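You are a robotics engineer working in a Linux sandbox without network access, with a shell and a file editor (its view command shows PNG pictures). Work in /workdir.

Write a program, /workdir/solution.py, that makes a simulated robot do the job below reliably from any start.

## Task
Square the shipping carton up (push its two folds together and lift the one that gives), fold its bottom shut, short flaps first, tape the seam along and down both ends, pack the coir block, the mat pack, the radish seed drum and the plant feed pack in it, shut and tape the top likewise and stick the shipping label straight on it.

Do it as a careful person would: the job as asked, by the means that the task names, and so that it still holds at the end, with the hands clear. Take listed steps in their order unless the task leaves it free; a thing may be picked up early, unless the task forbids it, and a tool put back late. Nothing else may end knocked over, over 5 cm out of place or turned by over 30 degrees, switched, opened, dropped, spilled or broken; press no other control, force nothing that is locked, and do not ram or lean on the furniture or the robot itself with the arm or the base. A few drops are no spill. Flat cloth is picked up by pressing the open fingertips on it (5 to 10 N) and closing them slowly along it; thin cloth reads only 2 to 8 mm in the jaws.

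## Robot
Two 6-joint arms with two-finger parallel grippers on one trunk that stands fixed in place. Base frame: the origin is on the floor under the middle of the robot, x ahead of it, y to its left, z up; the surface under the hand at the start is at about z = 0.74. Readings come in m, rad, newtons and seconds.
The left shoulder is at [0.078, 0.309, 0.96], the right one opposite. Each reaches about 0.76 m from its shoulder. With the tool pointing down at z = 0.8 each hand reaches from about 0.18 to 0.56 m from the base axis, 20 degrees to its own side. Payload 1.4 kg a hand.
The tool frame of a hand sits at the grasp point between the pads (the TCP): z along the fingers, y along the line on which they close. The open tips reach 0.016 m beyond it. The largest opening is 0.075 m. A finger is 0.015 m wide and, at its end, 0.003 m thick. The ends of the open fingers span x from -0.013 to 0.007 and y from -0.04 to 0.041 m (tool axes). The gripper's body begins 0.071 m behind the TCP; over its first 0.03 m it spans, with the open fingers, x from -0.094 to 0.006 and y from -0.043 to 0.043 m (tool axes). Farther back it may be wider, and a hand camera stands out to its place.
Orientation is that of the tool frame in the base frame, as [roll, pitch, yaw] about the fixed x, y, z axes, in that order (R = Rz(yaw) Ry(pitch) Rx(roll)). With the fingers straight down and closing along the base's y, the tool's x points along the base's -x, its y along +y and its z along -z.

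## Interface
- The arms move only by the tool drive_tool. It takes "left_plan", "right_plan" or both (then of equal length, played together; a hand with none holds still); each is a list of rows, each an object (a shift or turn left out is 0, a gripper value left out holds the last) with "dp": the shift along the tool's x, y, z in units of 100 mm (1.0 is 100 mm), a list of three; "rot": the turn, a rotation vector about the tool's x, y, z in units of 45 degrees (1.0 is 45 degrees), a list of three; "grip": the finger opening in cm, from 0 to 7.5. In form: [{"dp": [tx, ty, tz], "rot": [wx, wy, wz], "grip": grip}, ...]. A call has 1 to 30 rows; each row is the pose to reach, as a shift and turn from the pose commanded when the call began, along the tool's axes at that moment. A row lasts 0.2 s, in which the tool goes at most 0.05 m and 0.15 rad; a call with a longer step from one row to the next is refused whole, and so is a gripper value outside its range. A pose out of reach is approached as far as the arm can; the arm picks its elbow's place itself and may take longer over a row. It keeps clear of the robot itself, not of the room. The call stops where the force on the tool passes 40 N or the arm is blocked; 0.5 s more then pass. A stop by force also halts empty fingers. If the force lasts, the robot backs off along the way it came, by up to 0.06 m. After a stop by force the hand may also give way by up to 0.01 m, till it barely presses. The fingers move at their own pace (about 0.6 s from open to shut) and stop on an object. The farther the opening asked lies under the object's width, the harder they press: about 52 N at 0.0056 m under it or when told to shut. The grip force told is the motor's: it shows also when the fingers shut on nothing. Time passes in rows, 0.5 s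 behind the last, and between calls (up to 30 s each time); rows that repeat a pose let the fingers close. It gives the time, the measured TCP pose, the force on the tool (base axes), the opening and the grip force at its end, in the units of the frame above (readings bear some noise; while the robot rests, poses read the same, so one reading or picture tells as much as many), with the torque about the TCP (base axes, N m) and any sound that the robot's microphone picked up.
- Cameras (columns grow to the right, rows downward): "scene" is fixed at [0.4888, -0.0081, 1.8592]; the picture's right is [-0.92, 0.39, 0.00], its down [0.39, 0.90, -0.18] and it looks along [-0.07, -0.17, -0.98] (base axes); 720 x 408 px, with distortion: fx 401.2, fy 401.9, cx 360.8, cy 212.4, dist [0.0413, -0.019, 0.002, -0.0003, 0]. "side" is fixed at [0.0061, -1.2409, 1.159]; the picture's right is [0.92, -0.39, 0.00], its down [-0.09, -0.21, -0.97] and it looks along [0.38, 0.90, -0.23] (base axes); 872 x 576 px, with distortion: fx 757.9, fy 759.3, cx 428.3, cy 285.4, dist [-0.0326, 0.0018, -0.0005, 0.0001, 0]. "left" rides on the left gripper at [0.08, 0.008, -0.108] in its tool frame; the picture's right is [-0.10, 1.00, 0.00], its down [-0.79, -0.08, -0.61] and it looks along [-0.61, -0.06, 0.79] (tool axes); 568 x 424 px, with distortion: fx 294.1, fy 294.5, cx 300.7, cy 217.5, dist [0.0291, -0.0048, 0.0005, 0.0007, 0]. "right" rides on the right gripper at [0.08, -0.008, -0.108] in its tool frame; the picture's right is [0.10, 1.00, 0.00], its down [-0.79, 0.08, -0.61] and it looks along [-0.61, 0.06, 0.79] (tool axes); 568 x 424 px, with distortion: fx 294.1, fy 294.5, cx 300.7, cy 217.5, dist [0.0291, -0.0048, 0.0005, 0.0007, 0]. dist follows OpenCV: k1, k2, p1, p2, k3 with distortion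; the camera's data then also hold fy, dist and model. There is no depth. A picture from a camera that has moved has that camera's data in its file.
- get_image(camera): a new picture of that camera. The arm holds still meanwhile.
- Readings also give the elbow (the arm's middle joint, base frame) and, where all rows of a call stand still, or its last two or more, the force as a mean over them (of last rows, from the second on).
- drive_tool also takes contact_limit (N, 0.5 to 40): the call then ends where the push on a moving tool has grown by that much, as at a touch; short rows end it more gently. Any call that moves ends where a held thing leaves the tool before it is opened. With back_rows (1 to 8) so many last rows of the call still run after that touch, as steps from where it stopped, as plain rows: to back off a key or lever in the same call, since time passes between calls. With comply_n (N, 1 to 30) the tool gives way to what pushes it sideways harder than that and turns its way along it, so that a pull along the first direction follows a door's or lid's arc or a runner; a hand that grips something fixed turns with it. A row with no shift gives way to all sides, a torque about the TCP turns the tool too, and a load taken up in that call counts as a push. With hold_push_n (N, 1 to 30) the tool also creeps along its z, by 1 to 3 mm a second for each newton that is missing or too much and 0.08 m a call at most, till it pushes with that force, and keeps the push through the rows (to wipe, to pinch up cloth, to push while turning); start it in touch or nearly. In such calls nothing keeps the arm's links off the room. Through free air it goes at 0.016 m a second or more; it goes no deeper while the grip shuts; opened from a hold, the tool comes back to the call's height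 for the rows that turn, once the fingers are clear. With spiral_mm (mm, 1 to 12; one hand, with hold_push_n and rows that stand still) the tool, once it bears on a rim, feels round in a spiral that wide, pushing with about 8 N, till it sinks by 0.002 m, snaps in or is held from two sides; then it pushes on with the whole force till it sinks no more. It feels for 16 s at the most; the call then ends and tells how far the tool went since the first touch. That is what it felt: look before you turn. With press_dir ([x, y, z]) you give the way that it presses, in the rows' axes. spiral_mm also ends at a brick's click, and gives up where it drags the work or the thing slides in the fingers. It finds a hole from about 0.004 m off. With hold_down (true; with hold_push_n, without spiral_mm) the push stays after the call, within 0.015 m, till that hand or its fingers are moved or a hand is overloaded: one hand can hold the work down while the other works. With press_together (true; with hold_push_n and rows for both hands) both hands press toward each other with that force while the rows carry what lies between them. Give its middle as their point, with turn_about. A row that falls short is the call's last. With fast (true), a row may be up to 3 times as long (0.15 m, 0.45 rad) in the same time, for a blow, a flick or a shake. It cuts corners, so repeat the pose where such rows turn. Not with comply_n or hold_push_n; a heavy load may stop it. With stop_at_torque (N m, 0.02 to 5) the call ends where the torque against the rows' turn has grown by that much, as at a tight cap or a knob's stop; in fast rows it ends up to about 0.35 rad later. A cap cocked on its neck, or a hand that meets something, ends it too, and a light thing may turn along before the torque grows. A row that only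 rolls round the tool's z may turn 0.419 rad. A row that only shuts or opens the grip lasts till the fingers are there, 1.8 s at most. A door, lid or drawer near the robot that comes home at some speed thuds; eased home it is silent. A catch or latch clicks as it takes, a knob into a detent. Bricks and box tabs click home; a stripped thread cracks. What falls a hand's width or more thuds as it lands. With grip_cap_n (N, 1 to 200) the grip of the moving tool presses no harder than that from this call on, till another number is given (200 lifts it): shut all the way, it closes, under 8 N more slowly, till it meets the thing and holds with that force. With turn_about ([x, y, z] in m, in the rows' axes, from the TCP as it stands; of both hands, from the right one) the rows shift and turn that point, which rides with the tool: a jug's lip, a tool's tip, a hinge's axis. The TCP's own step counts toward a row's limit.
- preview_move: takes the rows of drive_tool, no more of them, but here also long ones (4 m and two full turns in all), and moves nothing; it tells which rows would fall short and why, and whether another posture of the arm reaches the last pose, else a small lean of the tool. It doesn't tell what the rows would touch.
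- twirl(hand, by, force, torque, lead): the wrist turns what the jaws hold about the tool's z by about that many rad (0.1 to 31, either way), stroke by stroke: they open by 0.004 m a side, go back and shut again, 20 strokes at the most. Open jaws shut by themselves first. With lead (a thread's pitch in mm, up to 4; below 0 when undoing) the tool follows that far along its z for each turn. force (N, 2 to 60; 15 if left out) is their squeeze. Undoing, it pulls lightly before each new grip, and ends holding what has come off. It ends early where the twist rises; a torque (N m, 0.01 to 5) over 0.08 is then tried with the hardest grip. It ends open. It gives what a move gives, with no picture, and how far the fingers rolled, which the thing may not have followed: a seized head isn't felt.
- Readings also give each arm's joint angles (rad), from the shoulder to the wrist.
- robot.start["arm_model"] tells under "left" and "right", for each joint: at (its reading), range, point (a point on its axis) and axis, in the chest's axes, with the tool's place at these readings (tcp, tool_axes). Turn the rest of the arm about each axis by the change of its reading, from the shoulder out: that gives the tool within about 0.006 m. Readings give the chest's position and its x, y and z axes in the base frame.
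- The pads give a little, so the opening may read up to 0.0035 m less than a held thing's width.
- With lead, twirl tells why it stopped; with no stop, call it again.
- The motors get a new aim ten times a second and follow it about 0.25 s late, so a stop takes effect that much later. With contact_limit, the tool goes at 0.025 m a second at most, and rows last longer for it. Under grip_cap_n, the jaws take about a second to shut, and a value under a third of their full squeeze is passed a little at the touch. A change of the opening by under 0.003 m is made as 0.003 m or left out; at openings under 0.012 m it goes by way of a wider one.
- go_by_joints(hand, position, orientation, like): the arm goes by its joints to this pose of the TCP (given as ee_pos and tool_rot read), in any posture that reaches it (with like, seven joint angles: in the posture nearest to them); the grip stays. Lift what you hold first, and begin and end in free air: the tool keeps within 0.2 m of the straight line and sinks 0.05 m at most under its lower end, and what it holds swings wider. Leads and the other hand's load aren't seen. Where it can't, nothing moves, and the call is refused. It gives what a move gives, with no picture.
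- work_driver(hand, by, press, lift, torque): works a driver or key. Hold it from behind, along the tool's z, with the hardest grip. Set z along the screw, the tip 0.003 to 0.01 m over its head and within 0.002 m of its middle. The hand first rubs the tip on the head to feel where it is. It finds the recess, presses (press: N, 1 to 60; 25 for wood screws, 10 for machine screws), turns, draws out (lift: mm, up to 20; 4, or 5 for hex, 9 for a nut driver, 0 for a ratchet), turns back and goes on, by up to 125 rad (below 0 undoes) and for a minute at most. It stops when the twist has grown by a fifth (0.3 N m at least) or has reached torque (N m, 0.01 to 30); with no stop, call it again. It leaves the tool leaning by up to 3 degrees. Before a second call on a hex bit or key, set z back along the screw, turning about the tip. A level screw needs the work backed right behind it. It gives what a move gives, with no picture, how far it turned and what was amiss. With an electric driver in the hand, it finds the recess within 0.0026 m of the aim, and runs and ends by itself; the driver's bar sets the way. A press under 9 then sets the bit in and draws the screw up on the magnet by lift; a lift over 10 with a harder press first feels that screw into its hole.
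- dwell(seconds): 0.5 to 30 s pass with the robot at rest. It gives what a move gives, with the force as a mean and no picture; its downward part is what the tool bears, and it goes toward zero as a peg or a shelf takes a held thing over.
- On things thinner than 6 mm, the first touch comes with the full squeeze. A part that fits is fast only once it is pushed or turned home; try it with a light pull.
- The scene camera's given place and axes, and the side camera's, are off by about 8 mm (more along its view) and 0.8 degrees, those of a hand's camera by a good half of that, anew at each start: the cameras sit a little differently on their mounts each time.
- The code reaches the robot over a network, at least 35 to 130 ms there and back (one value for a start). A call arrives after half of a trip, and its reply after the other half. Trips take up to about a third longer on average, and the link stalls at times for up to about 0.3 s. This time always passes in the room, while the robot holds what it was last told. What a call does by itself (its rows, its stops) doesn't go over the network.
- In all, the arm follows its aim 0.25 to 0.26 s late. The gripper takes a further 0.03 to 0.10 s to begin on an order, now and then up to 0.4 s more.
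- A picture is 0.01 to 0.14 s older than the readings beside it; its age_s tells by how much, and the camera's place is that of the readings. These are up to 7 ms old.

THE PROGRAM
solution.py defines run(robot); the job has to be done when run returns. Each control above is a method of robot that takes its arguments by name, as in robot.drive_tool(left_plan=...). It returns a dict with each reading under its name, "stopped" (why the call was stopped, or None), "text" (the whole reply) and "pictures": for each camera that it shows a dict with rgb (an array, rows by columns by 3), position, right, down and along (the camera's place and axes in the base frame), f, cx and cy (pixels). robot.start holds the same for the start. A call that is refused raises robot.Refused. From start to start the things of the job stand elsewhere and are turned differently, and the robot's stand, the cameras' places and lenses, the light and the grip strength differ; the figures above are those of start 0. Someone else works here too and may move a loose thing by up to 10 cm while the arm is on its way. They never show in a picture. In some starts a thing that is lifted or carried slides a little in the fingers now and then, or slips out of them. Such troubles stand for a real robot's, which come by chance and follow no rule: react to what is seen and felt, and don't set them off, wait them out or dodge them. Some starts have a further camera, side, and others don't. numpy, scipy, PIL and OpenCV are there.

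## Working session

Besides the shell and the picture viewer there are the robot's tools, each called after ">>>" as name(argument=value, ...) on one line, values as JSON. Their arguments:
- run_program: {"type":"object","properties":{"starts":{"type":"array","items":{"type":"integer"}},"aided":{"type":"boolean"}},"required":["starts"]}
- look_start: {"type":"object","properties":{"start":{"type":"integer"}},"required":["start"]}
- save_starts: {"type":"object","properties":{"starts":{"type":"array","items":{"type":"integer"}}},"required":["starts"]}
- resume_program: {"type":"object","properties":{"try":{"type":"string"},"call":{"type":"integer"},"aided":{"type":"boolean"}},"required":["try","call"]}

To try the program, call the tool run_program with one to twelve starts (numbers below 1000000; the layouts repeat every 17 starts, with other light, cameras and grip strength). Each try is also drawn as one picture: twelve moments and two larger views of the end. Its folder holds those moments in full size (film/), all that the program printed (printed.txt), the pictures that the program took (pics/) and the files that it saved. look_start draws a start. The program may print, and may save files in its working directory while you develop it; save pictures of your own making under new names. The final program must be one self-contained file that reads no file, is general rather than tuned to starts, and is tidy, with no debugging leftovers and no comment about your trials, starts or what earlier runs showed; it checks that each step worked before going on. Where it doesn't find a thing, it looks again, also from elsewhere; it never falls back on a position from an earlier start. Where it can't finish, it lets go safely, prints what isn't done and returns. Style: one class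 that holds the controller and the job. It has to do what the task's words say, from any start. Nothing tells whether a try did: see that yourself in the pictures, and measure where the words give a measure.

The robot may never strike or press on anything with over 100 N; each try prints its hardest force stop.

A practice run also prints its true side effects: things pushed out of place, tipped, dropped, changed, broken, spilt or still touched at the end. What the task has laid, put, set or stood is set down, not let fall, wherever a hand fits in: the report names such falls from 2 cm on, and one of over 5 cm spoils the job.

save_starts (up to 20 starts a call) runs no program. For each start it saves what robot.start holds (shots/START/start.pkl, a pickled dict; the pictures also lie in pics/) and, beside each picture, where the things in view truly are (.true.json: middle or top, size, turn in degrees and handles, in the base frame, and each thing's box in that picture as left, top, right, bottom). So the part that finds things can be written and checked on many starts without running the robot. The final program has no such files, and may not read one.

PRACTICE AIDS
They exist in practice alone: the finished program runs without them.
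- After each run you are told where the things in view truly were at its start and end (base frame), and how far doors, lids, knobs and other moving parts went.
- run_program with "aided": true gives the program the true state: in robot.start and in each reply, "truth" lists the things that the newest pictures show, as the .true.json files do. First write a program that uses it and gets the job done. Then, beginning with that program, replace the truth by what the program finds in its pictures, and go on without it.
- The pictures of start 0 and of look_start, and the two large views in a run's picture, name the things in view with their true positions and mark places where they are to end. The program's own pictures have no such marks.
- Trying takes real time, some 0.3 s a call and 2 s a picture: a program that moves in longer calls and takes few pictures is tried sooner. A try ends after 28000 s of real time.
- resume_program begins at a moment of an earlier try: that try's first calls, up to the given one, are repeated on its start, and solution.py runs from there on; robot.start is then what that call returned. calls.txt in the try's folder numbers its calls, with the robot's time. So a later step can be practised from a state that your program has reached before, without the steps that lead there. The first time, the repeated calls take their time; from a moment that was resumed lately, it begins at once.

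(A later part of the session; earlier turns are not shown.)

```bash
cd /workdir; cat dev.py | head -120; cat S Q
```

```text
# ======== DEV ========
import pickle, time, traceback, zlib
LOG = None
def log(*a):
    global LOG
    if LOG is None: LOG = open('log.txt', 'w')
    if not QUIET: print(*[np.round(x, 3).tolist() if isinstance(x, (np.ndarray, float, tuple, list)) else x for x in a], file=LOG, flush=True)
QUIET = []
mm = lambda v: ','.join(str(int(round(x * 1000))) for x in v)
NAMES = {'gun': 'green tape gun', 'feeder': 'label feeder', 'carton': 'shipping carton'}
class Spy:
    def __init__(s, robot): s.r = robot; s.n = 0; s.T = {}; s.start = robot.start; s.Refused = robot.Refused; s.now = {}; s.fake = type(robot).__name__ == 'Fake'; s.take(robot.start)
    def take(s, r):
        s.now = {t['name'].replace('shipping carton ', ''): t | {'n': s.n} for t in r.get('truth') or []}; s.T.update(s.now)
    def __getattr__(s, k):
        def f(**kw):
            s.n += 1; r = getattr(s.r, k)(**kw); s.take(r); return r
        return f
def true_thing(T, k):
    t = T.get(NAMES.get(k, k))
    if not t: return None
    R = rot(Z, t['yaw'] + 90 * (k in ('feeder', 'leaflet'))); p = vec(*t['centre'][:2], t['foot_top_z'][0])
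    if k == 'carton': return Record(kind=k, angle=2, flaps={}, R=R, p=p + .006 * Z + 0.075 * R[:, 0])
    return Record(kind=k, size=GOODS.get(k), p=vec(*t['handles'][0]) if k == 'gun' else p - R @ vec(0.0965 * (k == 'leaflet'), 0, 0), R=R)
class Dev(Packer):
    def rehearse(s, *a):
        QUIET.append(1)
        try: return super().rehearse(*a)
        finally: QUIET.pop()
    def imagine(s, states):
        r = s.rehearsal; a = r.room, r.gap, r.apart; super().imagine(states); r.why = getattr(r, 'why', {})
        for k, x, y in zip('rga', a, (r.room, r.gap, r.apart)):
            if y < x: r.why[k] = ''.join(h[0] for h in states) + next(' %s:%d' % (f.name, f.lineno) for f in traceback.extract_stack()[::-1] if f.name not in ('imagine', 'move', 'play', 'travel', 'go', 'shift', 'lift_off'))
    def imagine_carton(s):
        r = s.rehearsal; a = r.gap; super().imagine_carton(); r.why = getattr(r, 'why', {})
        if r.gap < a: r.why['c'] = round(r.gap, 3).item(), int(r.carton.angle), mm(r.carton.p)
    def send(s, paths, options):
        try: super().send(paths, options)
        except Trouble: s.tell(paths); raise
    def play(s, states, **o):
        if not s.rehearsal: s.near(states)
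        super().play(states, **o); s.rehearsal or s.tell(states)
    def near(s, states):
        B = {h: s.balls(h, np.array([r[0] for r in rows]), max(r[1] for r in rows)) for h, rows in states.items()}; o = {}
        for h, b in B.items():
            c, r = b[..., :3], b[..., 3]; blunt = b.shape[-2] - FINGER_BALLS - len(s.arms[h].held)
            o[h[0] + ':table'] = (c[..., 2] - r - s.table_z)[:, :blunt].min()
            o[h[0] + ':body'] = min((box_distance(c[:, 5:], x) - r[:, 5:]).min() for x in ROBOT_BODY)
            o['arms'] = ball_gap(b, B.get(OTHER[h], s.balls(OTHER[h]))).min()
            for k, t in s.things.items():
                n = blunt - 12 if k in ('carton', 'gun') or norm(t.p - c[:, -1]).min() < 0.06 or k == 'feeder' and len(s.taped) == 2 else None
                o[h[0] + ':' + k[:4]] = min((box_distance(c[:, 5:n], x) - r[:, 5:n]).min() for x in solid(t)) + (k == 'carton')
        o = {k: round(v * 1000) for k, v in o.items() if v < 0.004}
        if o: log('NEAR', [f.name + ':%d' % f.lineno for f in traceback.extract_stack()[::-1] if f.name not in ('near', 'move', 'play', 'go', 'shift', 'lift_off', 'set_grip', 'settle', 'travel', 'grasp', 'release')][0], str(o))
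    def tell(s, paths):
        l = s.reading; o = ''
        for h in paths:
            a, b = s.pose(h), s.aim(h)
            o += f" {h[0].upper()} {mm(a.p)} e{mm(a.p - b.p)} r{norm(unspin(a.R @ b.R.T)) / DEG:.0f} F{mm(vec(*l[h + '_ft_force']) / 1000)} g{1000 * s.gap(h):.0f}"
            L = s.arms[h].load; t = L and s.robot.now.get(NAMES.get(L.thing.kind, L.thing.kind))
            if t:
                R = a.R @ L.R.T; p = a.p - R @ L.p
                o += f" [{mm((t['handles'][0] - p if L.thing.kind == 'gun' else t['centre'] - p - R[:, 2] * GOODS[L.thing.kind][2] / 2) @ R)} t{t['tilt']}" + (f" c{mm((t['centre'] - p) @ R)}]" if L.thing.kind == 'gun' else ']')
        log(f" {s.robot.n} {l['clock']:.0f}s{o}")
        for k, v in l.items():
            if not (k.startswith(('left_', 'right_', 'chest')) or k in ('text', 'clock', 'pictures', 'truth', 'arm_model') or 'joints allow' in k or 'stopped in' in k or 'stops so far' in k or v is None or v == 'rip'): log('    !', k, ':', str(v))
        s.box()
    def box(s):
        T = s.robot.T; f = lambda k: '%d' % T[k]['now'] if k in T else '.'
        o = ' '.join(e[0] + ':' + ','.join(f(f'{w} {e} flap') for w in ('left', 'right', 'front', 'back')) for e in ('bottom', 'top')) + ' w' + f('left wall' if 'left wall' in T else 'right wall')
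        b = T.get('shipping carton')
        if b: o += f" {b['centre']} y{b['yaw']:.0f} t{b['tilt']}"
        if T and o != getattr(s, '_o', None): log('      box', o)
        s._o = o
    def tell_spot(s, k, f, sure):
        t = true_thing(s.robot.T, k); o = f"{k[:4]} {f.score:.2f}/{f.seen:.1f}" + ' NO' * (not sure) + (' SIZE ' + mm(f.size) if k in GOODS and any(f.size != GOODS[k]) else '')
        per = 360 if k in ('gun', 'feeder') else 180 if k not in GOODS or GOODS[k][0] > GOODS[k][1] else 1e-3 if 'drum' in k else 90
        return o + ('' if not f.score else f" err {mm((f.p - t.p) @ t.R)} {wrap(heading(f.R[:, 0]) - heading(t.R[:, 0]), per):.0f}" if t else f" at {mm(f.p[:2])} {heading(f.R[:, 0]):.0f}")
    def tell_carton(s, c):
        T = {k: t for k, t in s.robot.T.items() if t.get('n', 0) > s.robot.n - 6}; P = dict(zip(carton_plates(c), placed(carton_plates(c).values(), c.p, c.R)))
        E = [P[w].centre - T[n]['centre'] for w in WALLS for n in [w + ' wall' if w != 'front' else 'shipping carton'] if n in T]; s.box()
        return (f"{c.score:.2f}/{c.count} at {mm(c.p)} y{heading(c.R[:, 0]):.0f} w{c.angle:.0f} " + ' '.join(','.join('%d' % c.flaps.get((w, e), 0) for w in ('left', 'right', 'front', 'back')) for e in (-1, 1))
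                + (f" err {mm(np.mean(E, 0))} max {np.abs(E).max() * 1000:.0f}" if E else ''))
    def where(s, e): return ' '.join(f.name + ':%d' % f.lineno for f in traceback.extract_tb(e.__traceback__)[1:])
    def look(s, camera):
        v = super().look(camera); s.keep(v); return v
    def keep(s, v):
        if not s.robot.fake: open(f'view{s.robot.n:04d}_{v.camera}.pk', 'wb').write(zlib.compress(pickle.dumps((changed(v, tints=None, warmth=None, nearness=None, maps={}), s.state() | {'T': s.robot.T})), 1))
    def pic(s, *cs):
        for c in cs:
            try: s.robot.get_image(camera=c)
            except s.robot.Refused: pass
        s.box()
    def state(s): return {k: v for k, v in vars(s).items() if k not in ('robot', 'first_view', 'reading')} | {'zones': {}, 'reading': {k: v for k, v in s.reading.items() if k.startswith(('left_', 'right_', 'clock'))}}
    def mark(s, name):
        if 'side' in s.robot.start['pictures'] or getattr(s, '_side', 0): s._side = 1; s.pic('side')
        log('==', s.robot.n, name); open(f'mark_{s.robot.n}.pk', 'wb').write(zlib.compress(pickle.dumps((s.robot.n, name, s.state(), s.robot.T))))
        if globals().get('STOP', '~') in name: raise SystemError('stop')
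def run(robot):
    t0 = time.time(); spy = Spy(robot); C = globals().get('Dry', Dev)
    try:
        if 'STATE' in globals():
            s = C.__new__(C); spy.n, name, st, T = pickle.loads(zlib.decompress(STATE)); vars(s).update(globals().get('NEW', {}) | st); s.robot = spy; spy.T = T
            if spy.fake:
                for h in SIDE: robot.setp(h, *s.arms[h].command); robot.st[h + '_finger_gap'] = s.gap(h)
            if s.work: s.zones['work'] = s.rehearse(Packer.closing_steps, s.work)
            else: s.plan_work()
            s.work_on(); s.stow(*SIDE)
        else:
            s = C(spy); s.keep(s.first_view); s.do_job()
        if s.label: log('DONE')
    except Exception as e:
        log('EXC', repr(e), Dev.where(0, e)); s.pic('side', 'scene')
    finally:
        log('real', round(time.time() - t0), 'cpu', round(time.process_time()), 'clock', s.reading['clock'])
#!/bin/bash
# S [run] : step-level log of the last (or given) run
d=$(ls -d /workdir/runs/${1:-}* | tail -1); grep -E "^(>>|==|TROUBLE|EXC|DONE|real)|   (carton|confirm|guesses|work|squaring|calibrated|check)|stopped :" $d/log.txt | sed 's/^== \([0-9]*\).*/   =\1/; s/(the readings are from after the stop)//; s/play:[0-9]* //g; s/send:[0-9]* *//g; s/a move was cut short: //' | grep -v "! stopped" | cut -c1-${CUT:-170}
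#!/bin/bash
# Q RUN 'from' ['to'] : compact log of one step
d=$(ls -d /workdir/runs/$1* | tail -1); awk -v a="$2" -v b="${3:-^== }" '$0~a{f=1} f{print} f&&$0~b&&$0!~a{exit}' $d/log.txt | grep -v "   spot\|hardest" | sed -E 's/^ +box/ #/; s/ [bt]:0,0,0,0//g; s/^ ([0-9]+) [0-9]+s/\1/; s/\(the readings.*//; s/0\.([0-9])/.\1/g; s/, /,/g' | tr '\n' '~' | sed 's/~ #/ #/g' | tr '~' '\n' | cut -c1-${CUT:-170}
```

```bash
cd /workdir && cat src/30_control.py
```

```text
# ---------------------------------------------------------------- the robot and its job

class Packer:
    """The controller of both arms, and the job."""

    def __init__(self, robot):
        self.robot = robot
        self.reading = robot.start
        self.rehearsal = None
        self.arms = {}
        for hand in SIDE:
            self.arms[hand] = Record(
                q=self.joints(hand), command=self.read_pose(hand), in_step=True, lag=FRICTION_LAG.copy(),
                slack=np.zeros(6), bias=np.zeros(6), error=np.zeros(13), grip=robot.start[hand + "_finger_gap"],
                push=ZERO, contact=TIP, load=None, weight=0.0, weight_at=ZERO, held=np.zeros((0, 4)))
        self.table, self.table_z = None, 0.74
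        self.things, self.zones = {}, {}
        self.mounts = {camera: np.zeros(6) for camera in ("left", "right", "scene")}
        self.lenses = {}
        self.first_view = [self.view(camera, robot.start["pictures"][camera]) for camera in self.mounts][-1]
        self.work = self.gun_home = self.missed = self.label = None
        self.heard, self.tape_force = "", 7.5
        self.taped, self.fallen, self.packed, self.tries, self.seed = set(), set(), {}, Counter(), 0

    # ------------------------------------------------------------ readings

    def read_pose(self, hand):
        R = Rotation.from_euler("xyz", self.reading[hand + "_tool_rot"]).as_matrix()
        return np.array(self.reading[hand + "_ee_pos"], float), R

    def joints(self, hand):
        return self.arms[hand].q if self.rehearsal else inverse(*self.read_pose(hand), hand)[0]

    def pose(self, hand):
        """Where the tool is."""
        return Way(*true_forward(self.joints(hand), hand, self.arms[hand].error))

    def tip(self, hand):
        pose = self.pose(hand)
        return pose.p + pose.R @ TIP

    def aim(self, hand):
        """Where the tool was last told to be."""
        arm = self.arms[hand]
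        return Way(*true_forward(arm.q, hand, arm.error), arm.grip, arm.push)

    def gap(self, hand):
        return self.arms[hand].grip if self.rehearsal else self.reading[hand + "_finger_gap"]

    # ------------------------------------------------------------ motion

    def spring_offset(self, hand, q, push):
        """How far the soft joints must be driven past q to bear the load and give the push."""
        arm = self.arms[hand]
        torque = joint_torques(q, hand, arm.weight_at, arm.weight * Z) if arm.weight else 0
        return (torque + (joint_torques(q, hand, arm.contact, push) if np.any(push) else 0)) / STIFFNESS

    def move(self, speed=0.12, joints=False, hold=0, **ways):
        """Moves one or both hands through their ways, in straight lines or by the joints."""
        ways = {hand: way if isinstance(way, list) else [way] for hand, way in ways.items()}
        legs = max(map(len, ways.values()))
        for hand, given in ways.items():
            ways[hand] = [self.aim(hand)]
            for way in given + given[-1:] * (legs - len(given)):
                ways[hand].append(way if way.grip is not None else way._replace(grip=ways[hand][-1].grip))

        def state(hand, at):
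            leg, error = min(int(at), legs - 1), self.arms[hand].error
            (a, b), part = ways[hand][leg:leg + 2], at - leg
            if joints:
                q, room = true_inverse(b.p, b.R, hand, error)
                first = true_inverse(a.p, a.R, hand, error)[0] if leg else self.arms[hand].q
                q = first + part * (q - first)
            else:
                q, room = true_inverse(a.p + part * (b.p - a.p), a.R @ spin(part * unspin(a.R.T @ b.R)), hand, error)
            if room < -0.03:
                raise Trouble(f"the {hand} hand cannot reach that far")
            return q, a.grip + part * (b.grip - a.grip), a.push + part * (b.push - a.push)

        if self.rehearsal:
            return self.imagine({hand: [state(hand, leg + 1) for leg in range(legs)] for hand in ways})
        marks, spans = np.linspace(0, legs, 4 * legs + 1), 0.01
        for hand in ways:
            q = np.array([q + self.spring_offset(hand, q, push) / 2 for q, _, push in (state(hand, m) for m in marks)])
            p, R = forward(q, hand)
            turns = np.maximum(norm(unspin(np.swapaxes(R[:-1], 1, 2) @ R[1:])), np.abs(np.diff(q, axis=0)).max(1) / 1.5)
            spans = np.maximum(spans, np.maximum(norm(np.diff(p, axis=0)) / speed, turns / min(0.62, 0.2 + 3 * speed)))
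        times = np.r_[0, np.cumsum(spans)]
        pace = np.r_[0.6, np.ones(max(0, int(np.ceil(times[-1] / 0.2 - 1.6)))), 0.7, 0.3, np.zeros(hold)]
        steps = np.interp(np.cumsum(pace) / pace.sum() * times[-1], times, marks)
        self.play({hand: [state(hand, at) for at in steps] for hand in ways})

    def play(self, states, **options):
        """Drives through rows of (joint angles, grip, push), leading each joint by its friction."""
        if self.rehearsal:
            return self.imagine(states)
        paths = {hand: [] for hand in states}
        for row in zip(*states.values()):
            ends, cuts = {}, 1
            for hand, (q, grip, push) in zip(states, row):
                arm = self.arms[hand]
                arm.slack = np.clip(arm.slack + np.clip((q - arm.q) / (0.15 * DEG), -1.2, 1.2), -1, 1)
                arm.bias = arm.bias * np.exp(-np.abs(q - arm.q).max() / 0.3)
                lead = q + arm.slack * arm.lag + arm.bias + self.spring_offset(hand, q, push)
                p, R = forward(np.clip(lead, Q_LOW + vec(0, 0, 0.3, 0, 0, 0) + 0.01, Q_HIGH - 0.01), hand)
                p0, R0 = (paths[hand] or [arm.command])[-1][:2]
                turn = unspin(R0.T @ R)
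                ends[hand] = p0, R0, p - p0, turn, None if grip == arm.grip and not options else grip
                cuts = max(cuts, int(max(norm(p - p0) / 0.049, norm(turn) / 0.146)) + 1)
                arm.q, arm.grip, arm.push = q, grip, push
            for hand, (p, R, shift, turn, grip) in ends.items():
                paths[hand] += [(p + shift * k / cuts, R @ spin(turn * k / cuts), grip) for k in range(1, cuts + 1)]
        count = max(map(len, paths.values()))
        for chunk in np.array_split(np.arange(count), -(-count // 30)):
            self.send({hand: [path[k] for k in chunk] for hand, path in paths.items()}, options)

    def send(self, paths, options):
        plans = {}
        for hand, path in paths.items():
            p0, R0 = self.arms[hand].command
            plans[hand + "_plan"] = [
                {"dp": (R0.T @ (p - p0) * 10).tolist(), "rot": (unspin(R0.T @ R) / (45 * DEG)).tolist(),
                 **({} if grip is None else {"grip": float(np.clip(100 * grip, 0, 7.5))})} for p, R, grip in path]
        try:
            self.reading = self.robot.drive_tool(**plans, **options)
        except self.robot.Refused as refusal:
            raise Trouble(f"a move was refused: {refusal}") from None
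        self.heard += str(self.reading.get("heard", ""))
        fault = self.reading["stopped"] or next((key for key in self.reading if "out of reach" in key), None)
        for hand, path in paths.items():
            self.arms[hand].command = path[-1][:2]
        if not fault:
            return
        for hand, arm in self.arms.items():
            stopped = hand in paths or f"({hand} hand)" in fault
            arm.in_step = stopped and "measured one" in fault
            if stopped:
                arm.command, arm.q = self.read_pose(hand), self.joints(hand)
                arm.slack, arm.bias, arm.push = np.zeros(6), np.zeros(6), ZERO
        raise Trouble(f"a move was cut short: {fault}")

    def resync(self, hand):
        """After a stop, makes the robot's commanded pose a known one again. Needs free air."""
        arm = self.arms[hand]
        p, R = forward(arm.q, hand)
        try:
            self.reading = self.robot.go_by_joints(hand=hand, position=p.tolist(), like=np.insert(arm.q, 2, 0).tolist(),
                                                   orientation=Rotation.from_matrix(R).as_euler("xyz").tolist())
        except self.robot.Refused:
            return
        arm.command, arm.in_step = (p, R), not self.reading["stopped"]

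    def settle(self, *hands):
        """Takes out what the joints of free hands still lag behind."""
        for hand in hands:
            arm = self.arms[hand]
            miss = arm.q - self.joints(hand)
            way = np.sign(miss) * (np.abs(miss) > 0.12 * DEG)
            arm.bias = arm.bias + miss * (way * arm.slack > 0.9)
            arm.slack = np.where(way != 0, way, arm.slack)
        self.play({hand: [(self.arms[hand].q, self.arms[hand].grip, self.arms[hand].push)] * 2 for hand in hands})

    def shift(self, hand, by, speed=0.12, push=ZERO, grip=None):
        aim = self.aim(hand)
        self.move(speed, **{hand: Way(aim.p + by, aim.R, grip, push)})

    def set_grip(self, hand, opening, force=200):
        """Opens or shuts the fingers; whether they then hold something is for the caller to check."""
        arm = self.arms[hand]
        with suppress(Trouble):
            self.play({hand: [(arm.q, opening, arm.push)]}, grip_cap_n=force)

    def wait(self, seconds):
        if not self.rehearsal:
            self.reading = self.robot.dwell(seconds=seconds)

    # ------------------------------------------------------------ planning

    def rehearse(self, steps, choice, cost=0.0):
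        """Goes through steps in thought, on a table without the goods. Tells how awkward they are and what they sweep."""
        twin = copy(self)
        twin.arms, twin.things = deepcopy(self.arms), {name: thing for name, thing in self.things.items() if name not in GOODS}
        twin.rehearsal = run = Record(room=1, gap=1, apart=1, balls=[], boxes=[], carton=self.things["carton"], choice=choice)
        steps(twin, choice)
        balls = np.vstack(run.balls)
        lack = np.maximum(1 - vec(run.room / 0.13, run.gap / 0.015, run.apart / 0.015), 0)
        return changed(run, cost=cost + 5 * lack @ lack, balls=balls[balls[:, 2] - balls[:, 3] < self.table_z + 0.08])

    def imagine(self, states):
        run = self.rehearsal
        for hand, rows in states.items():
            arm = self.arms[hand]
            q = np.array([row[0] for row in rows])
            arm.q, arm.grip, arm.push = rows[-1]
            balls = self.balls(hand, q)
            run.room = min(run.room, true_inverse(*true_forward(q, hand, arm.error), hand, arm.error)[1].min())
            run.gap = min(run.gap, self.clearance(hand, balls, ignore=("table", "carton", "gun", "arm")).min())
            run.balls.append(balls.reshape(-1, 4))
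        run.apart = min(run.apart, ball_gap(self.balls("left"), self.balls("right")))
        self.imagine_carton()

    def imagine_carton(self):
        run, carton = self.rehearsal, self.things["carton"]
        if carton is run.carton:
            return
        run.carton, boxes = carton, solid(carton)
        points = np.vstack([lattice(box, 5) for box in boxes])
        run.gap = min(run.gap, self.inside_table(carton.p) - 0.05 - 0.03 * abs(carton.R[2, 1]) + max(points[:, 2].min() - self.table_z, 0),
                      *[box_distance(points, box).min() for box in ROBOT_BODY + solid(self.things["feeder"]) + solid(self.things["leaflet"])])
        run.boxes += boxes

    def note(self, name, *stages):
        """Keeps track of the poses that a thing goes through."""
        for stage in stages:
            self.things[name] = stage
            if self.rehearsal:
                self.imagine_carton()

    def zone_gap(self, points):
        """How far points are from what the steps to come will sweep."""
        gap = np.ones(points.shape[:-1])
        for zone in self.zones.values():
            for box in zone.boxes:
                gap = np.minimum(gap, box_distance(points, box))
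            for ball in zone.balls:
                gap = np.minimum(gap, norm(points - ball[:3]) - ball[3])
        return gap

    def free_room(self, points, ignore):
        boxes = [box for name, thing in self.things.items() if name not in ignore for box in solid(thing)]
        return np.min([self.inside_table(points), *[box_distance(points, box) for box in boxes]], 0)

    def inside_table(self, points):
        return (TABLE / 2 - np.abs((points - self.table.p) @ self.table.R)[..., :2]).min(-1)

    def balls(self, hand, q=None, grip=None):
        """Balls that fill an arm and what it holds; those of the fingers and of the held thing come last."""
        arm = self.arms[hand]
        local = link_balls(hand, self.gap(hand) if grip is None else grip)
        local[-1] = np.vstack([local[-1], arm.held])
        parts = []
        q = inverse(*true_forward(arm.q if q is None else q, hand, arm.error), hand)[0]
        for (origin, R), part in zip(links(q, hand), local):
            centres = origin[..., None, :] + part[:, :3] @ np.swapaxes(R, -1, -2)
            parts.append(np.concatenate([centres, np.broadcast_to(part[:, 3:], centres[..., :1].shape)], -1))
        return np.concatenate(parts, -2)

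    def clearance(self, hand, balls, touch=(), ignore=(), extra=()):
        """Gap to the surroundings. The fingers and what they hold may meet the things named in touch."""
        centres, radii = balls[..., :3], balls[..., 3]
        blunt = balls.shape[-2] - FINGER_BALLS - len(self.arms[hand].held)
        gaps = [(box_distance(centres[..., 5:, :], box) - radii[..., 5:]).min(-1) - 0.005 for box in ROBOT_BODY]
        if "table" not in ignore:
            gaps.append((centres[..., 2] - radii - self.table_z)[..., :blunt if "table" in touch else None].min(-1) + 0.005)
        solids = [(box, name in touch) for name, thing in self.things.items() if name not in ignore
                  for box in solid(thing)] + [(box, True) for box in extra]
        for box, touched in solids:
            some = slice(5, blunt if touched else None)
            gaps.append((box_distance(centres[..., some, :], box) - radii[..., some]).min(-1))
        if "arm" not in ignore:
            gaps.append(ball_gap(balls, self.balls(OTHER[hand])) - 0.01)
        return np.min(gaps, 0)

    def rate(self, hand, p, R, grip=0.0, cost=0.0, touch=(), ignore=(), extra=None, ample=0.03, spare=0.3):
        """Costs of candidate runs of tool poses (candidates by steps); extra holds further boxes for each step."""
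        p, R = np.broadcast_to(p, R.shape[:-1]), R
        q, room = true_inverse(p, R, hand, self.arms[hand].error)
        room = room.min(1) - (np.abs(np.diff(q, axis=1)).max((1, 2), initial=0) > 1.5)
        cost = cost + 4 * np.maximum(1 - room / spare, 0) ** 2
        keep = np.flatnonzero(room > 0.03)
        if not len(keep):
            raise Trouble(f"no pose of the {hand} hand reaches there")
        keep = keep[np.argsort(cost[keep])[:min(600, 2000 // q.shape[1])]]
        balls = self.balls(hand, q[keep], grip)
        if extra is None:
            gap = self.clearance(hand, balls, touch, ignore).min(1)
        else:
            gap = np.min([self.clearance(hand, balls[:, k], touch, ignore, more) for k, more in enumerate(extra)], 0)
        cost = cost[keep] + 6 * np.maximum(1 - gap / ample, 0) ** 2
        return [Record(index=keep[k], cost=cost[k], gap=gap[k], room=room[keep[k]], balls=balls[k],
                       ways=[Way(*pose) for pose in zip(p[keep[k]], R[keep[k]])]) for k in np.argsort(cost)[:60]]

    def easer(self, hand, ways, pitches, skews=(0,), tilts=(0,)):
        """A function that turns poses about the fingertips, as little as the arm needs to get through the given ones."""
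        skew, tilt, pitch = grid(skews, tilts, pitches)
        before, after = rot(Z, skew), rot(X, tilt) @ rot(Y, pitch)
        R = before[:, None] @ np.array([way.R for way in ways]) @ after[:, None]
        k = self.rate(hand, np.array([way.p + way.R @ TIP for way in ways]) - R @ TIP, R, ways[0].grip,
                      (skew ** 2 + tilt ** 2 + pitch ** 2 / 2) / 20 ** 2, ignore=("table", "carton", "arm"), ample=0.02, spare=0.2)[0].index
        return lambda way: by_tip(way.p + way.R @ TIP, before[k] @ way.R @ after[k], way.grip, way.push)

    def route(self, hand, goal, grip):
        """Joint angles on a clear way to the goal."""
        start, random = self.arms[hand].q, np.random.default_rng(self.seed)
        ends = self.clearance(hand, self.balls(hand, np.array([start, goal]), grip))

        def clear(q, want):
            need = np.minimum(*(gap - 0.004 + want * norm(q - end) for gap, end in zip(ends, (start, goal))))
            return self.clearance(hand, self.balls(hand, q, grip)) > np.minimum(need, want)

        def passable(a, b, want):
            return clear(np.linspace(a, b, 4 + int(np.abs(b - a).max() / 0.07)), want).all()

        for want in (0.03, 0.02, 0.008):
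            if passable(start, goal, want):
                return [goal]
            vias = start + random.uniform(-0.4, 1.4, (500, 1)).clip(0, 1) * (goal - start)
            vias = vias + random.uniform(0.08, 0.6, (500, 1)) * random.normal(vec(0, -0.9, 0, 0, 0, 0), 0.8, (500, 6))
            vias = np.clip(vias, Q_LOW + vec(0.1, 0.1, 0.5, 0.1, 0.1, 0.1), Q_HIGH - 0.1)
            p, R = forward(vias, hand)
            vias = vias[(p[:, 0] > 0.05) & (np.abs(p[:, 1]) < 0.75) & (p[:, 2] < 1.35) & (norm(inverse(p, R, hand)[0] - vias) < 0.01)]
            nodes = np.vstack([start, goal, vias[clear(vias, want)][:150]])
            lengths, checked = norm((nodes[:, None] - nodes) * vec(1, 1, 1, 0.7, 0.7, 0.7)) + 0.2, set()
            for _ in range(400):
                before, path = dijkstra(lengths, indices=1, return_predecessors=True)[1], [0]
                while path[-1] > 1 or len(path) == 1:
                    path.append(before[path[-1]])
                if path[-1] < 0:
                    break
                for a, b in sorted(set(zip(path, path[1:])) - checked, key=min):
                    if not passable(nodes[a], nodes[b], want):
                        lengths[a, b] = lengths[b, a] = np.inf
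                        break
                    checked.add((a, b))
                else:
                    return list(nodes[path[1:]])
        raise Trouble(f"no clear way for the {hand} hand")

    def travel(self, **goals):
        """Brings one hand, or one after the other, through free air to a pose."""
        for hand, goal in goals.items():
            arm = self.arms[hand]
            q, room = true_inverse(goal.p, goal.R, hand, arm.error)
            if room < 0:
                raise Trouble(f"the {hand} hand cannot reach that far")
            if not arm.in_step:
                self.resync(hand)
            route = [q] if self.rehearsal else self.route(hand, q, max(self.gap(hand), goal.grip or 0))
            ways = [Way(*true_forward(via, hand, arm.error)) for via in route[:-1]] + [goal]
            self.move(0.21, joints=True, **{hand: ways})

    def make_way(self, hand, balls):
        if ball_gap(self.balls(hand), balls).min() < 0.08:
            self.stow(hand, outward=20)

    def stow(self, *hands, outward=75):
        """Folds arms away to their sides."""
        for hand in hands:
            q = vec(-outward * DEG, -0.35, 2.0, 0.9, np.pi / 2, 0)
            if np.abs(q - self.arms[hand].q).max() > 0.05:
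                self.travel(**{hand: Way(*true_forward(q, hand, self.arms[hand].error))})
```

```bash
cd /workdir && cat src/75_goods.py src/78_label.py src/80_job.py src/90_run.py
```

```text
    # ------------------------------------------------------------ picking and placing

    def raised(self, hand, way, height):
        """The pose so much higher, with the fingers pointing outward as far as the arm needs to get there."""
        p = way.p + height * Z
        R = rot(unit(np.cross(p - arm_foot(hand), Z)), np.arange(0, 60, 3)) @ way.R
        return way._replace(p=p, R=R[np.argmax(true_inverse(p, R, hand, self.arms[hand].error)[1] > 0.15)])

    def pinch(self, hand, name, offset=0.0, best_tilt=0, leeway=40):
        """The best pose to pinch one of the goods near its top; hold is the pose once the pads have squared it."""
        good, size = self.things[name], self.things[name].size
        yaw, tilt, skew, sway, short = grid(range(0, 360, 15 if is_round(good) else 90 if size[0] - size[1] < 0.004 else 180), range(-20, 71, 5),
                                            (0,) if is_round(good) else range(-30, 31, 10), range(-16, 17, 8), (0,) if offset else (0, 0.14, 0.28))
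        yaw = yaw + heading(good.R[:, 0])
        tip = good.p + rot(Z, yaw)[..., 0] * (tilt / 7000 - offset - short * size[0])[:, None] + (size[2] - 0.009 - np.abs(sway) / 3000)[:, None] * Z
        R = rot(Z, yaw + skew) @ rot(X, sway) @ leaning(0, tilt, 0)
        cost = ((tilt - best_tilt) ** 2 + (2.5 * skew) ** 2 + (5 * sway) ** 2) / leeway ** 2 + (short / 0.18) ** 2
        best = self.rate(hand, (tip - R @ TIP)[:, None], R[:, None], 0.075, cost, ("table",), (name, "arm"), ample=0.015, spare=0.2)[0]
        k = best.index
        return changed(best, hand=hand, hold=by_tip(tip[k], leaning(yaw[k], tilt[k], yaw[k])))

    def grasp(self, hand, name, hold, width, force=200):
        """Shuts the fingers on a thing; hold is the pose that the tool then has in the thing's axes."""
        self.settle(hand)
        self.set_grip(hand, 0, force)
        if abs(self.gap(hand) - width) > 0.008:
            raise Trouble(f"the {name} is not in the fingers")
        self.arms[hand].load = Record(thing=self.things.pop(name), width=width, p=hold.p, R=hold.R)

    def pick(self, name, pinch):
        good, size, hand, way, hold = self.things[name], self.things[name].size, pinch.hand, pinch.ways[0], pinch.hold
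        hold = Way((hold.p - good.p) @ good.R, good.R.T @ hold.R)
        self.travel(**{hand: self.raised(hand, Way(way.p - 0.045 * way.R[:, 2], way.R, 0.075), 0.015)})
        way = way._replace(p=way.p + self.confirm(name, hand).p - good.p)
        self.move(0.06, **{hand: way})
        self.grasp(hand, name, hold, size[1], 12)
        balls = np.linspace(-0.5, 0.5, 3)[:, None] * (size[0] - size[1]) * X + size[2] / 2 * Z
        self.arms[hand].held = np.c_[(balls - hold.p) @ hold.R, [0.6 * size[1]] * 3]
        self.move(0.08, **{hand: self.raised(hand, way, 0.06)})

    def release(self, hand, place, wider):
        arm = self.arms[hand]
        self.set_grip(hand, min(arm.load.width + wider, 0.075))
        self.unload(hand)
        self.things[place.kind] = place

    def unload(self, hand):
        arm = self.arms[hand]
        arm.load, arm.held, arm.weight, arm.contact = None, np.zeros((0, 4)), 0.0, TIP

    def put_down(self, hand, place):
        arm = self.arms[hand]
        way = Way(place.p + place.R @ arm.load.p, place.R @ arm.load.R)
        self.travel(**{hand: self.raised(hand, way, 0.05)})
        self.move(0.05, **{hand: way})
        arm.weight = 0.0
        self.move(**{hand: way._replace(push=-2 * Z)})
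        self.release(hand, place, 0.03)
        self.move(**{hand: self.raised(hand, way, 0.06)})

    def in_the_way(self):
        """The goods that lie where the work will be, the worst first, or far off behind it."""
        goods = [self.things[name] for name in GOODS if name in self.things]
        gaps = {good.kind: self.zone_gap(lattice(solid(good)[0], 3)).min() for good in goods}
        far = [good.kind for good in goods if norm((good.p - arm_foot(self.nearer_hand(good.p)))[:2]) > 0.6]
        return sorted((name for name in gaps if name in far or gaps[name] < 0.012 - 0.012 * self.tries[f"moving the {name} aside"]), key=gaps.get)

    def swing(self, name, hand, outward):
        """Leads one end of an oblong that lies far off and crosswise round toward the hand, by the pad of one finger."""
        good = self.things[name]
        along = good.R[:, 0] * np.sign(good.R[:, 0] @ outward)
        sense = np.sign(np.cross(along, outward)[2])
        first = good.p - good.size[0] / 2 * along - 0.012 * outward + (good.size[2] - 0.008) * Z
        arc = first + np.cumsum(0.013 * rot(Z, -sense * vec(10, 48, 45, 40, 34, 28, 22, 16)) @ along, 0)
        pads = np.vstack([first - 0.012 * along + 0.035 * (Z - outward), first - 0.012 * along, first, arc, arc[-1] + 0.035 * (Z - outward)])
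        tilt, roll = (a[:, None] for a in grid(range(20, 71, 3), range(20, 51, 10)))
        R = leaning(heading(pads - arm_foot(hand)), tilt, heading(pads - arm_foot(hand)) + sense * roll)
        best = self.rate(hand, pads - R @ (TIP + 0.0375 * sense * Y), R, 0.075, roll[:, 0] / 50, ("table",), (name, "arm"), ample=0.02, spare=0.2)[0]
        log('   swing', tilt[best.index], roll[best.index], best.room, best.gap)
        self.make_way(OTHER[hand], best.balls)
        self.travel(**{hand: best.ways[0]._replace(grip=0.075)})
        shift = self.confirm(name, hand).p - good.p
        self.missed = name
        self.move(0.04, **{hand: [way._replace(p=way.p + shift) for way in best.ways[1:]]})

    def relocate(self, name, taker=None):
        """Sets one of the goods down at a free spot, handy for the hand that is to take it next."""
        good = self.things[name]
        size, near = good.size, self.nearer_hand(good.p)
        outward = (good.p - arm_foot(near)) * (1, 1, 0)
        if size[0] > 0.07 and norm(outward) > 0.68 - 0.015 * self.tries[f"moving the {name} aside"] and abs(unit(outward) @ good.R[:, 0]) < cos(50):
            return self.swing(name, near, unit(outward))
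        x, y = grid(np.arange(0.2, 0.8, 0.025), np.arange(-0.8, 0.81, 0.025))
        spots = np.c_[x, y, 0 * x + self.table_z]
        around = spots[:, None] + np.vstack([circle(norm(size[:2]) / 2, height)[::3] for height in (0.005, size[2])])
        gap = np.min([self.free_room(around, (name,)).min(1), self.zone_gap(around).min(1),
                      *[norm(spots - self.things[other].p) - 0.085 for other in GOODS if other in self.things and other != name]], 0)

        def plan(hand):
            pinch, away = self.pinch(hand, name), (spots - arm_foot(taker or hand))[:, :2]
            cost = 6 * np.maximum(1 - gap / 0.04, 0) ** 2 + ((norm(away) - 0.36) / 0.12) ** 2 + 2 * norm(spots - good.p)
            cost += (np.maximum(-SIDE[hand] * y, 0) / 0.1) ** 2
            k, turn = grid(np.argsort(cost + 50 * np.maximum(norm(spots - arm_foot(hand)) - 0.65, 0))[:60], range(-60, 61, 15))
            turns = rot(Z, heading(away[k]) - heading(-pinch.hold.R[:, 0]) + turn)
            p, R = (spots[k] + turns @ (pinch.hold.p - good.p))[:, None] + vec(ZERO, 0.05 * Z), turns[:, None] @ ([pinch.hold.R] * 2)
            put = self.rate(hand, p, R, 0.075, cost[k] + (turn / 70) ** 2, ("table",), (name, "arm"), ample=0.02)[0]
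            return Record(cost=pinch.cost + put.cost, pinch=pinch, balls=np.vstack([pinch.balls, put.balls]),
                          place=changed(good, p=spots[k[put.index]], R=turns[put.index] @ good.R))

        best = cheapest(plan, SIDE)
        log('   relocate', best.pinch.hand, best.place.p, best.cost, best.pinch.cost, best.pinch.gap)
        self.make_way(OTHER[best.pinch.hand], best.balls)
        self.pick(name, best.pinch)
        self.put_down(best.pinch.hand, best.place)

    def slot_pose(self, hand, name, slot):
        """How the hand gets lowest over a place in the carton, whose opening is hardly larger than it."""
        lid, size = self.lid(), self.things[name].size
        oblong = size[0] > 0.07
        yaw, skew, tilt, sway, offset, fall = grid((90, 270) if oblong else range(0, 360, 90), (0,) if oblong else range(-40, 41, 20),
                                                   range(-15, 16, 5), range(-12, 13, 4), (0.015, 0.028) if oblong else (0,), (0.006, 0.013, 0.02, 0.03))
        R = lid.R @ leaning(yaw + skew, tilt, yaw + skew) @ rot(X, sway)
        p = slot + (2 * CARD + fall + size[2] / 2)[:, None] * Z + apply(R, offset[:, None] * X + (0.009 - size[2] / 2) * Z - TIP)
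        best = self.rate(hand, p[:, None] + vec(0, 0.02, 0.04, 0.065)[:, None] * Z, np.repeat(R[:, None], 4, 1), size[1] + 0.004,
                         (fall / 0.015) ** 2 + (sway / 20) ** 2 + (tilt / 20) ** 2 + (skew / 60) ** 2, ignore=(name, "arm"), ample=0.01, spare=0.12)[0]
        log('   slot', [a[best.index].item() for a in (yaw, skew, tilt, sway, offset, fall)])
        return changed(best, tilt=tilt[best.index], offset=offset[best.index])

    def pack(self, name):
        """Sets one of the goods in its place in the carton or, if it lies awkwardly for that, somewhere handier first."""
        good, lid = self.things[name], self.lid()
        slot = vec(*lid.at(*SLOTS[name], 0)[:2], self.table_z)

        def plan(hand):
            put = self.slot_pose(hand, name, slot)
            with suppress(Trouble):
                pinch = self.pinch(hand, name, put.offset, put.tilt, 12)
                if pinch.cost < 3 + 2 * self.tries[f"packing the {name}"]:
                    return Record(cost=put.cost + pinch.cost, hand=hand, put=put, pinch=pinch)
            return Record(cost=put.cost + 10 + 10 * norm(good.p - arm_foot(hand)), hand=hand, pinch=None)

        best = cheapest(plan, SIDE)
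        log('   pack', best.hand, best.cost, best.pinch and (round(best.put.cost, 1), round(best.put.gap, 3), round(best.put.room, 2), round(best.pinch.gap, 3)))
        if not best.pinch:
            return self.relocate(name, best.hand)
        hand, (low, *_, high) = best.hand, best.put.ways
        entry = self.raised(hand, low, HEIGHT + FLAP)
        self.stow(OTHER[hand], outward=20)
        self.pick(name, best.pinch)
        self.travel(**{hand: entry})
        self.confirm("carton", hand)
        self.move(0.08, **{hand: high})
        self.settle(hand)
        self.move(0.04, **{hand: low})
        self.release(hand, changed(good, p=slot + 2 * CARD * Z, R=lid.R @ rot(Z, 90)), 0.01)
        self.packed[name] = self.things.pop(name)
        self.move(0.08, **{hand: [high, entry]})

    # ------------------------------------------------------------ the label

    @staticmethod
    def peel_poses(middle, R, bend, azimuth, flip):
        """Tool poses that pinch the end of a flat label, bent up by bend, and peel it off."""
        bend, azimuth, flip = (np.reshape(a, (-1, 1)) for a in (bend, azimuth, flip))
        chord = (bend + 10 * cos(bend)) * vec(0.03, 0.19, 0.4, 0.7, 1, 1)
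        span = LABEL[0] - vec(0.013, 0.015, 0.015, 0.014, 0.013, 0.013)
        tip = np.stack([LABEL[0] / 2 - span * cos(chord), -np.clip(azimuth / 2400, -0.022, 0.022) + 0 * chord,
                        span * sin(chord) + vec(0, 0, 0, 0, 0, 0.04)], -1)
        tool = R @ rot(Y, bend + 0 * chord) @ rot(Z, azimuth) @ np.column_stack([Y, Z, X]) @ rot(Z, flip)
        return middle + tip @ R.T - tool @ TIP, tool

    def label_plans(self, place):
        """Grasps that serve both at the feeder and on the carton."""
        feeder, (bend, back) = self.things["feeder"], grid(range(20, 66, 5), (0.015, 0.003))
        for hand, azimuth, flip in product(SIDE, range(-70, 71, 10), (0, 180)):
            cost = ((bend - 35) / 25) ** 2 + (azimuth / 60) ** 2 - back / 0.03
            p, R = self.peel_poses(feeder.p + feeder.R @ vec(-0.026, 0, FEEDER[2]), feeder.R, bend, azimuth, flip)
            above = p[:, :1] + 0.035 * Z - back[:, None, None] * feeder.R[:, 0]
            with suppress(Trouble):
                take = self.rate(hand, np.hstack([above, p]), np.hstack([R[:, :1], R]), 0.055, cost, ("feeder",), ("arm",))[0]
                put = self.rate(hand, *self.peel_poses(place, self.lid().R, bend, azimuth, flip), 0.02, cost, ("carton",), ("arm",))[0]
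                yield Record(cost=take.cost + put.cost, hand=hand, place=place, take=take.ways, put=put.ways,
                             opening=min(0.04 / sin(bend[take.index]), 0.065))

    def press_pose(self, hand, points):
        """Poses of two fingertips that press on points of the lid."""
        way, tilt, flip = (a[:, None] for a in grid(range(-120, 121, 15), range(0, 61, 10), (0, 180)))
        R = self.lid().R @ leaning(way, tilt + np.zeros(len(points)), way + flip)
        return self.rate(hand, points + 0.003 * Z - R @ TIP, R, 0.036, (sin(way) ** 2 + (tilt / 40) ** 2)[:, 0], ("carton",))[0].ways

    def stick_label(self):
        plans = sorted(self.label_plans(self.lid().at(0, 0.02, CARD / 2)), key=lambda plan: plan.cost)
        best = cheapest(lambda plan: self.rehearse(Packer.lay_label, plan, plan.cost), plans[self.tries["sticking the label on"] // 2:][:8])
        log('   label', best.choice.hand, best.choice.cost, best.cost, best.room, best.gap, best.apart, best.choice.opening, best.why)
        self.lay_label(best.choice)

    def lay_label(self, plan):
        """One hand peels the label off and rolls it onto the carton; the other holds it there and presses it on."""
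        lid, feeder, place = self.lid(), self.things["feeder"], plan.place
        hand, other, (above, first, second, *peel) = plan.hand, OTHER[plan.hand], plan.take
        self.stow(other)
        self.travel(**{hand: above._replace(grip=plan.opening)})
        self.confirm("feeder", hand)
        self.move(0.04, **{hand: first})
        self.settle(hand)
        self.set_grip(hand, 0.68 * plan.opening)
        self.move(0.04, **{hand: second._replace(grip=0.012)})
        self.set_grip(hand, 0)
        self.move(0.04, **{hand: peel})
        loose = feeder.p + feeder.R @ vec(0.02, 0, FEEDER[2] + 0.06)
        self.arms[hand].held = np.r_[(loose - peel[-1].p) @ peel[-1].R, 0.045][None]
        self.travel(**{hand: plan.put[-1]})
        self.settle(hand)
        self.move(0.03, **{hand: plan.put[-2:0:-1]})
        self.arms[hand].held = np.zeros((0, 4))
        above, way = self.press_pose(other, place + 0.03 * lid.R[:, 0] + vec(0.03, 0)[:, None] * Z)
        self.travel(**{other: above._replace(grip=0.036)})
        self.move(0.05, **{other: [way, way._replace(push=-10 * Z)]})
        self.set_grip(hand, 0.015)
        self.shift(hand, -0.04 * lid.R[:, 0], 0.03)
        self.stow(hand)
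        self.lift_off(other, 0.015)
        dabs = self.press_pose(other, place + np.linspace(0.05, -0.05, 9)[:, None] * lid.R[:, 0])
        self.travel(**{other: dabs[0]._replace(p=dabs[0].p + 0.015 * Z)})
        self.move(0.07, **{other: [Way(way.p + up * Z, way.R, None, -force * Z) for way in dabs
                                   for up, force in ((0.01, 0), (0, 0), (0, 9), (0, 0), (0.01, 0))]})
        self.lift_off(other)

    def find_label(self, views):
        """The label, if it lies on the lid."""
        lid = self.lid()
        found = search(views, [("white", rim(*LABEL - 0.006, 0)), ("-white", rim(*LABEL + 0.01, 0))], lid.p[2] + CARD / 2,
                       lambda p: norm(p - lid.p) < 0.08)
        log('   check label', found.score, found.score and ((found.p - lid.p) @ lid.R).round(3), found.score and wrap(heading(found.R[:, 0]) - lid.yaw, 180))
        return found if found.score > 0.68 else None

    # ------------------------------------------------------------ the job

    def squaring_steps(self, goal):
        for _ in range(2):
            if not np.allclose(np.c_[goal.p, goal.R], np.c_[self.things["carton"].p, self.things["carton"].R], atol=0.005):
                self.lay_out(goal)
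        if goal.angle < 68:
            self.square_up()
        self.carry_carton(-1, self.work.spot, -90)

    def closing_steps(self, work):
        self.note("carton", Record(kind="carton", angle=88, flaps={}, p=vec(*work.spot, self.table_z + HEIGHT / 2 + FLAP), R=rot(Z, -90) @ rot(X, -90)))
        for end in (-1, 1):
            self.fold_flaps()
            self.carry_carton(end, work.spot, work.yaw)
            if norm(self.things["carton"].p[:2] - work.spot) > 0.01:
                raise Trouble("the carton cannot be turned there")
            self.fold_flaps()
            self.stow("right")
            self.bear_gun(WORKING_GRASP)
            self.hold_flaps()
            self.tape_seam()
            self.unload("right")
            if end < 0:
                self.tumble(work)
                self.tumble(work)
                self.carry_carton(1, work.spot, -90)
        gun = self.things["gun"]
        gaps = [box_distance(gun.p + GUN_BALLS[:, :3] @ gun.R.T, box) - GUN_BALLS[:, 3] for box in solid(self.things["carton"])]
        self.rehearsal.gap = min(self.rehearsal.gap, np.min(gaps) - 0.015)

    def plan_work(self):
        """Chooses where and how turned the carton is to be closed, by going through the steps in thought."""
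        choices = sorted(product((0.425, 0.41, 0.44), np.arange(-0.21, 0.1, 0.03), (0, -5, 5)),
                         key=lambda c: abs(c[0] - 0.425) + abs(c[1] + 0.025) + abs(c[2]) / 250)
        self.zones["work"] = best = cheapest(lambda work: self.rehearse(Packer.closing_steps, work),
                                             [Record(spot=vec(x, y), yaw=np.clip(-21 + 100 * y, -36, -22) + turn) for x, y, turn in choices], 1.7)
        self.work = best.choice
        log('   work', self.work.spot, self.work.yaw, best.cost, best.room, best.gap, best.apart, best.why)

    def plan_squaring(self):
        """Chooses where to square the carton: where it lies if that will do, else as near there as may be."""
        carton = self.things["carton"]

        def effort(goal):
            return norm(goal.p - carton.p) / 0.2 + abs(wrap(heading(goal.R[:, 0]) - heading(carton.R[:, 0]))) / 60

        goals = [changed(carton, p=vec(x, side * y, carton.p[2]), R=rot(Z, side * yaw))
                 for x, y, yaw, side in product((0.34, 0.37, 0.4, 0.43, 0.46), np.arange(0, 0.3, 0.04), range(80, 121, 10), (-1, 1))]
        goals = [goal for goal in goals if all(self.inside_table(goal.p + np.outer((-0.22, 0, 0.22), goal.R[:, 0])) > (0.03, 0.07, 0.03))]
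        goals = [carton] + sorted((goal for goal in goals if effort(goal) > 0.2), key=effort)[:200]
        bonus = 1.5 * self.tries["sliding the carton"] + 5 * (carton.angle > 5)
        self.zones["squaring"] = best = cheapest(lambda goal: self.rehearse(Packer.squaring_steps, goal, effort(goal) / 2 or -bonus), goals, 1)
        log('   squaring', best.choice.p, heading(best.choice.R[:, 0]), effort(best.choice), best.cost, best.room, best.gap, best.apart, best.why)
        return best.choice

    def tape(self):
        """Presses the long flaps down and tapes the seam."""
        self.take_gun(WORKING_GRASP)
        self.hold_flaps()
        if self.tape_seam():
            self.taped.add(self.lid().end)
        self.stow("left", outward=20)
        self.put_down("right", self.arms["right"].load.thing)

    def next_step(self):
        """What has to be done now, going by what was last seen: its name, the method and its arguments."""
        carton, gun, end = self.things["carton"], self.things["gun"], 1 if self.taped else -1
        part = "top" if end > 0 else "bottom"

        def angles(walls):
            return [carton.flaps.get((wall, end), 0) for wall in walls]

        def folded(walls):
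            return min(angles(walls)) > (35 if walls is LONG else 66)

        if len(self.taped) < 2:
            self.zones.pop("squaring", None)
            lying = abs(carton.R[2, 2]) > 0.5 and not self.taped
            goal = self.plan_squaring() if lying else carton
            parking = self.plan_parking()
            for name in self.in_the_way():
                return f"moving the {name} aside", self.relocate, name
            if parking is not gun:
                return "laying the tape gun ready", self.shift_gun, parking
            if goal is not carton:
                return "sliding the carton", self.lay_out, goal
            if lying and carton.angle < 68:
                return "squaring the carton", self.square_up, self.tries["squaring the carton"] % 3 != 1
            if end * carton.R[2, 1] < 0.5 and abs(carton.R[2, 2]) < 0.5:
                task = f"tipping the carton onto its {'end' if abs(carton.R[2, 1]) > 0.5 else 'bottom'}"
                return task, self.tumble, self.work, 90, (0, 4, -4, 7, -7)[self.tries[task] % 5]
            yaw = self.work.yaw if folded(SHORT) else -90
            astray = norm(carton.p[:2] - self.work.spot) / 0.012 + abs(wrap(heading(carton.R[:, 0]) - yaw, 180)) / 6
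            if folded(LONG) and astray > 4:
                return "setting the carton straight", self.tumble, self.work, 0
            if end * carton.R[2, 1] < 0.5 or astray > (2.5 if folded(SHORT) and not folded(LONG) else 4):
                return f"standing the carton {part} up at {yaw:.0f} degrees", self.carry_carton, end, self.work.spot, yaw
            if max(angles(LONG)) > 7 + 2 * self.tries[f"opening the {part}"] and min(angles(SHORT)) < 15:
                return f"opening the {part}", self.spread_flaps
            for name in SLOTS:
                if end > 0 and name in self.things:
                    self.zones.clear()
                    return f"packing the {name}", self.pack, name
            if not folded(LONG):
                return f"folding the {part}'s {'long' if folded(SHORT) else 'short'} flaps", self.fold_flaps
            return f"taping the {part}", self.tape
        if norm(gun.p - self.gun_home.p) > 0.02 or gun.R[:, 0] @ self.gun_home.R[:, 0] < cos(8):
            return "putting the tape gun back", self.shift_gun, self.gun_home
        if not self.label:
            return "sticking the label on", self.stick_label
        return None

    def recover(self):
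        """After a step has gone wrong: puts back what is still held, lets go of the carton and backs away."""
        for hand, arm in sorted(self.arms.items(), key=lambda item: not item[1].load):
            pose = self.pose(hand)
            if arm.load and self.gap(hand) < arm.load.width - 0.012:
                self.missed = arm.load.thing.kind
                self.fallen.add(self.missed)
                self.release(hand, changed(arm.load.thing, p=vec(*pose.p[:2], arm.load.thing.p[2])), 0.03)
            with suppress(Trouble):
                self.move(0.06, **{one: self.pose(one) for one in ([hand] if arm.load else SIDE)})
                if not arm.load:
                    self.unload(hand)
                    self.set_grip(hand, max(self.gap(hand), 0.015))
                self.move(0.06, **{hand: self.raised(hand, pose, 0.04)})
            if not arm.in_step:
                self.resync(hand)
            if arm.load:
                self.put_down(hand, arm.load.thing)
        self.stow(*sorted(SIDE, key=lambda hand: -self.aim(hand).p[2]), outward=20)

    def do_job(self):
        try:
            self.persist("surveying the table", self.survey)
            self.mark('cal')
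            self.plan_work()
            self.work_on()
            print("The carton is packed, taped and labelled.")
        except Trouble as trouble:
            left = {"the bottom": -1 not in self.taped, **{f"packing the {name}": name not in self.packed for name in GOODS},
                    "the top": 1 not in self.taped, "the label": not self.label}
            print(f"Stopped, because {trouble}. Not done: {', '.join(filter(left.get, left))}.")
            log('EXC', trouble, self.where(trouble))
        self.attempt("clearing the hands", self.stow, *SIDE)

    def persist(self, task, *step):
        if not any(self.attempt(task, *step) for _ in range(3)):
            raise Trouble(f"{task} does not work")

    def attempt(self, task, method, *arguments):
        """Does one step; tells whether it went through without trouble."""
        try:
            method(*arguments)
            return True
        except Trouble as trouble:
            print(f"While {task}: {trouble}.")
            log('TROUBLE', trouble, self.where(trouble))
        for _ in range(3):
            self.seed += 1
            with suppress(Trouble):
                self.recover()
                break
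        return False

    def work_on(self):
        while step := self.next_step():
            task, before = step[0], self.things["carton"]
            self.tries[task] += 1
            if self.tries[task] > 7:
                raise Trouble(f"{task} does not work")
            log('>>', task)
            self.attempt(*step)
            self.persist("looking at the carton", self.observe, before)
            if self.missed:
                self.persist(f"looking for the {self.missed}", self.hunt, self.missed)
                self.missed = None
            self.mark(task)


def run(robot):
    Packer(robot).do_job()
```

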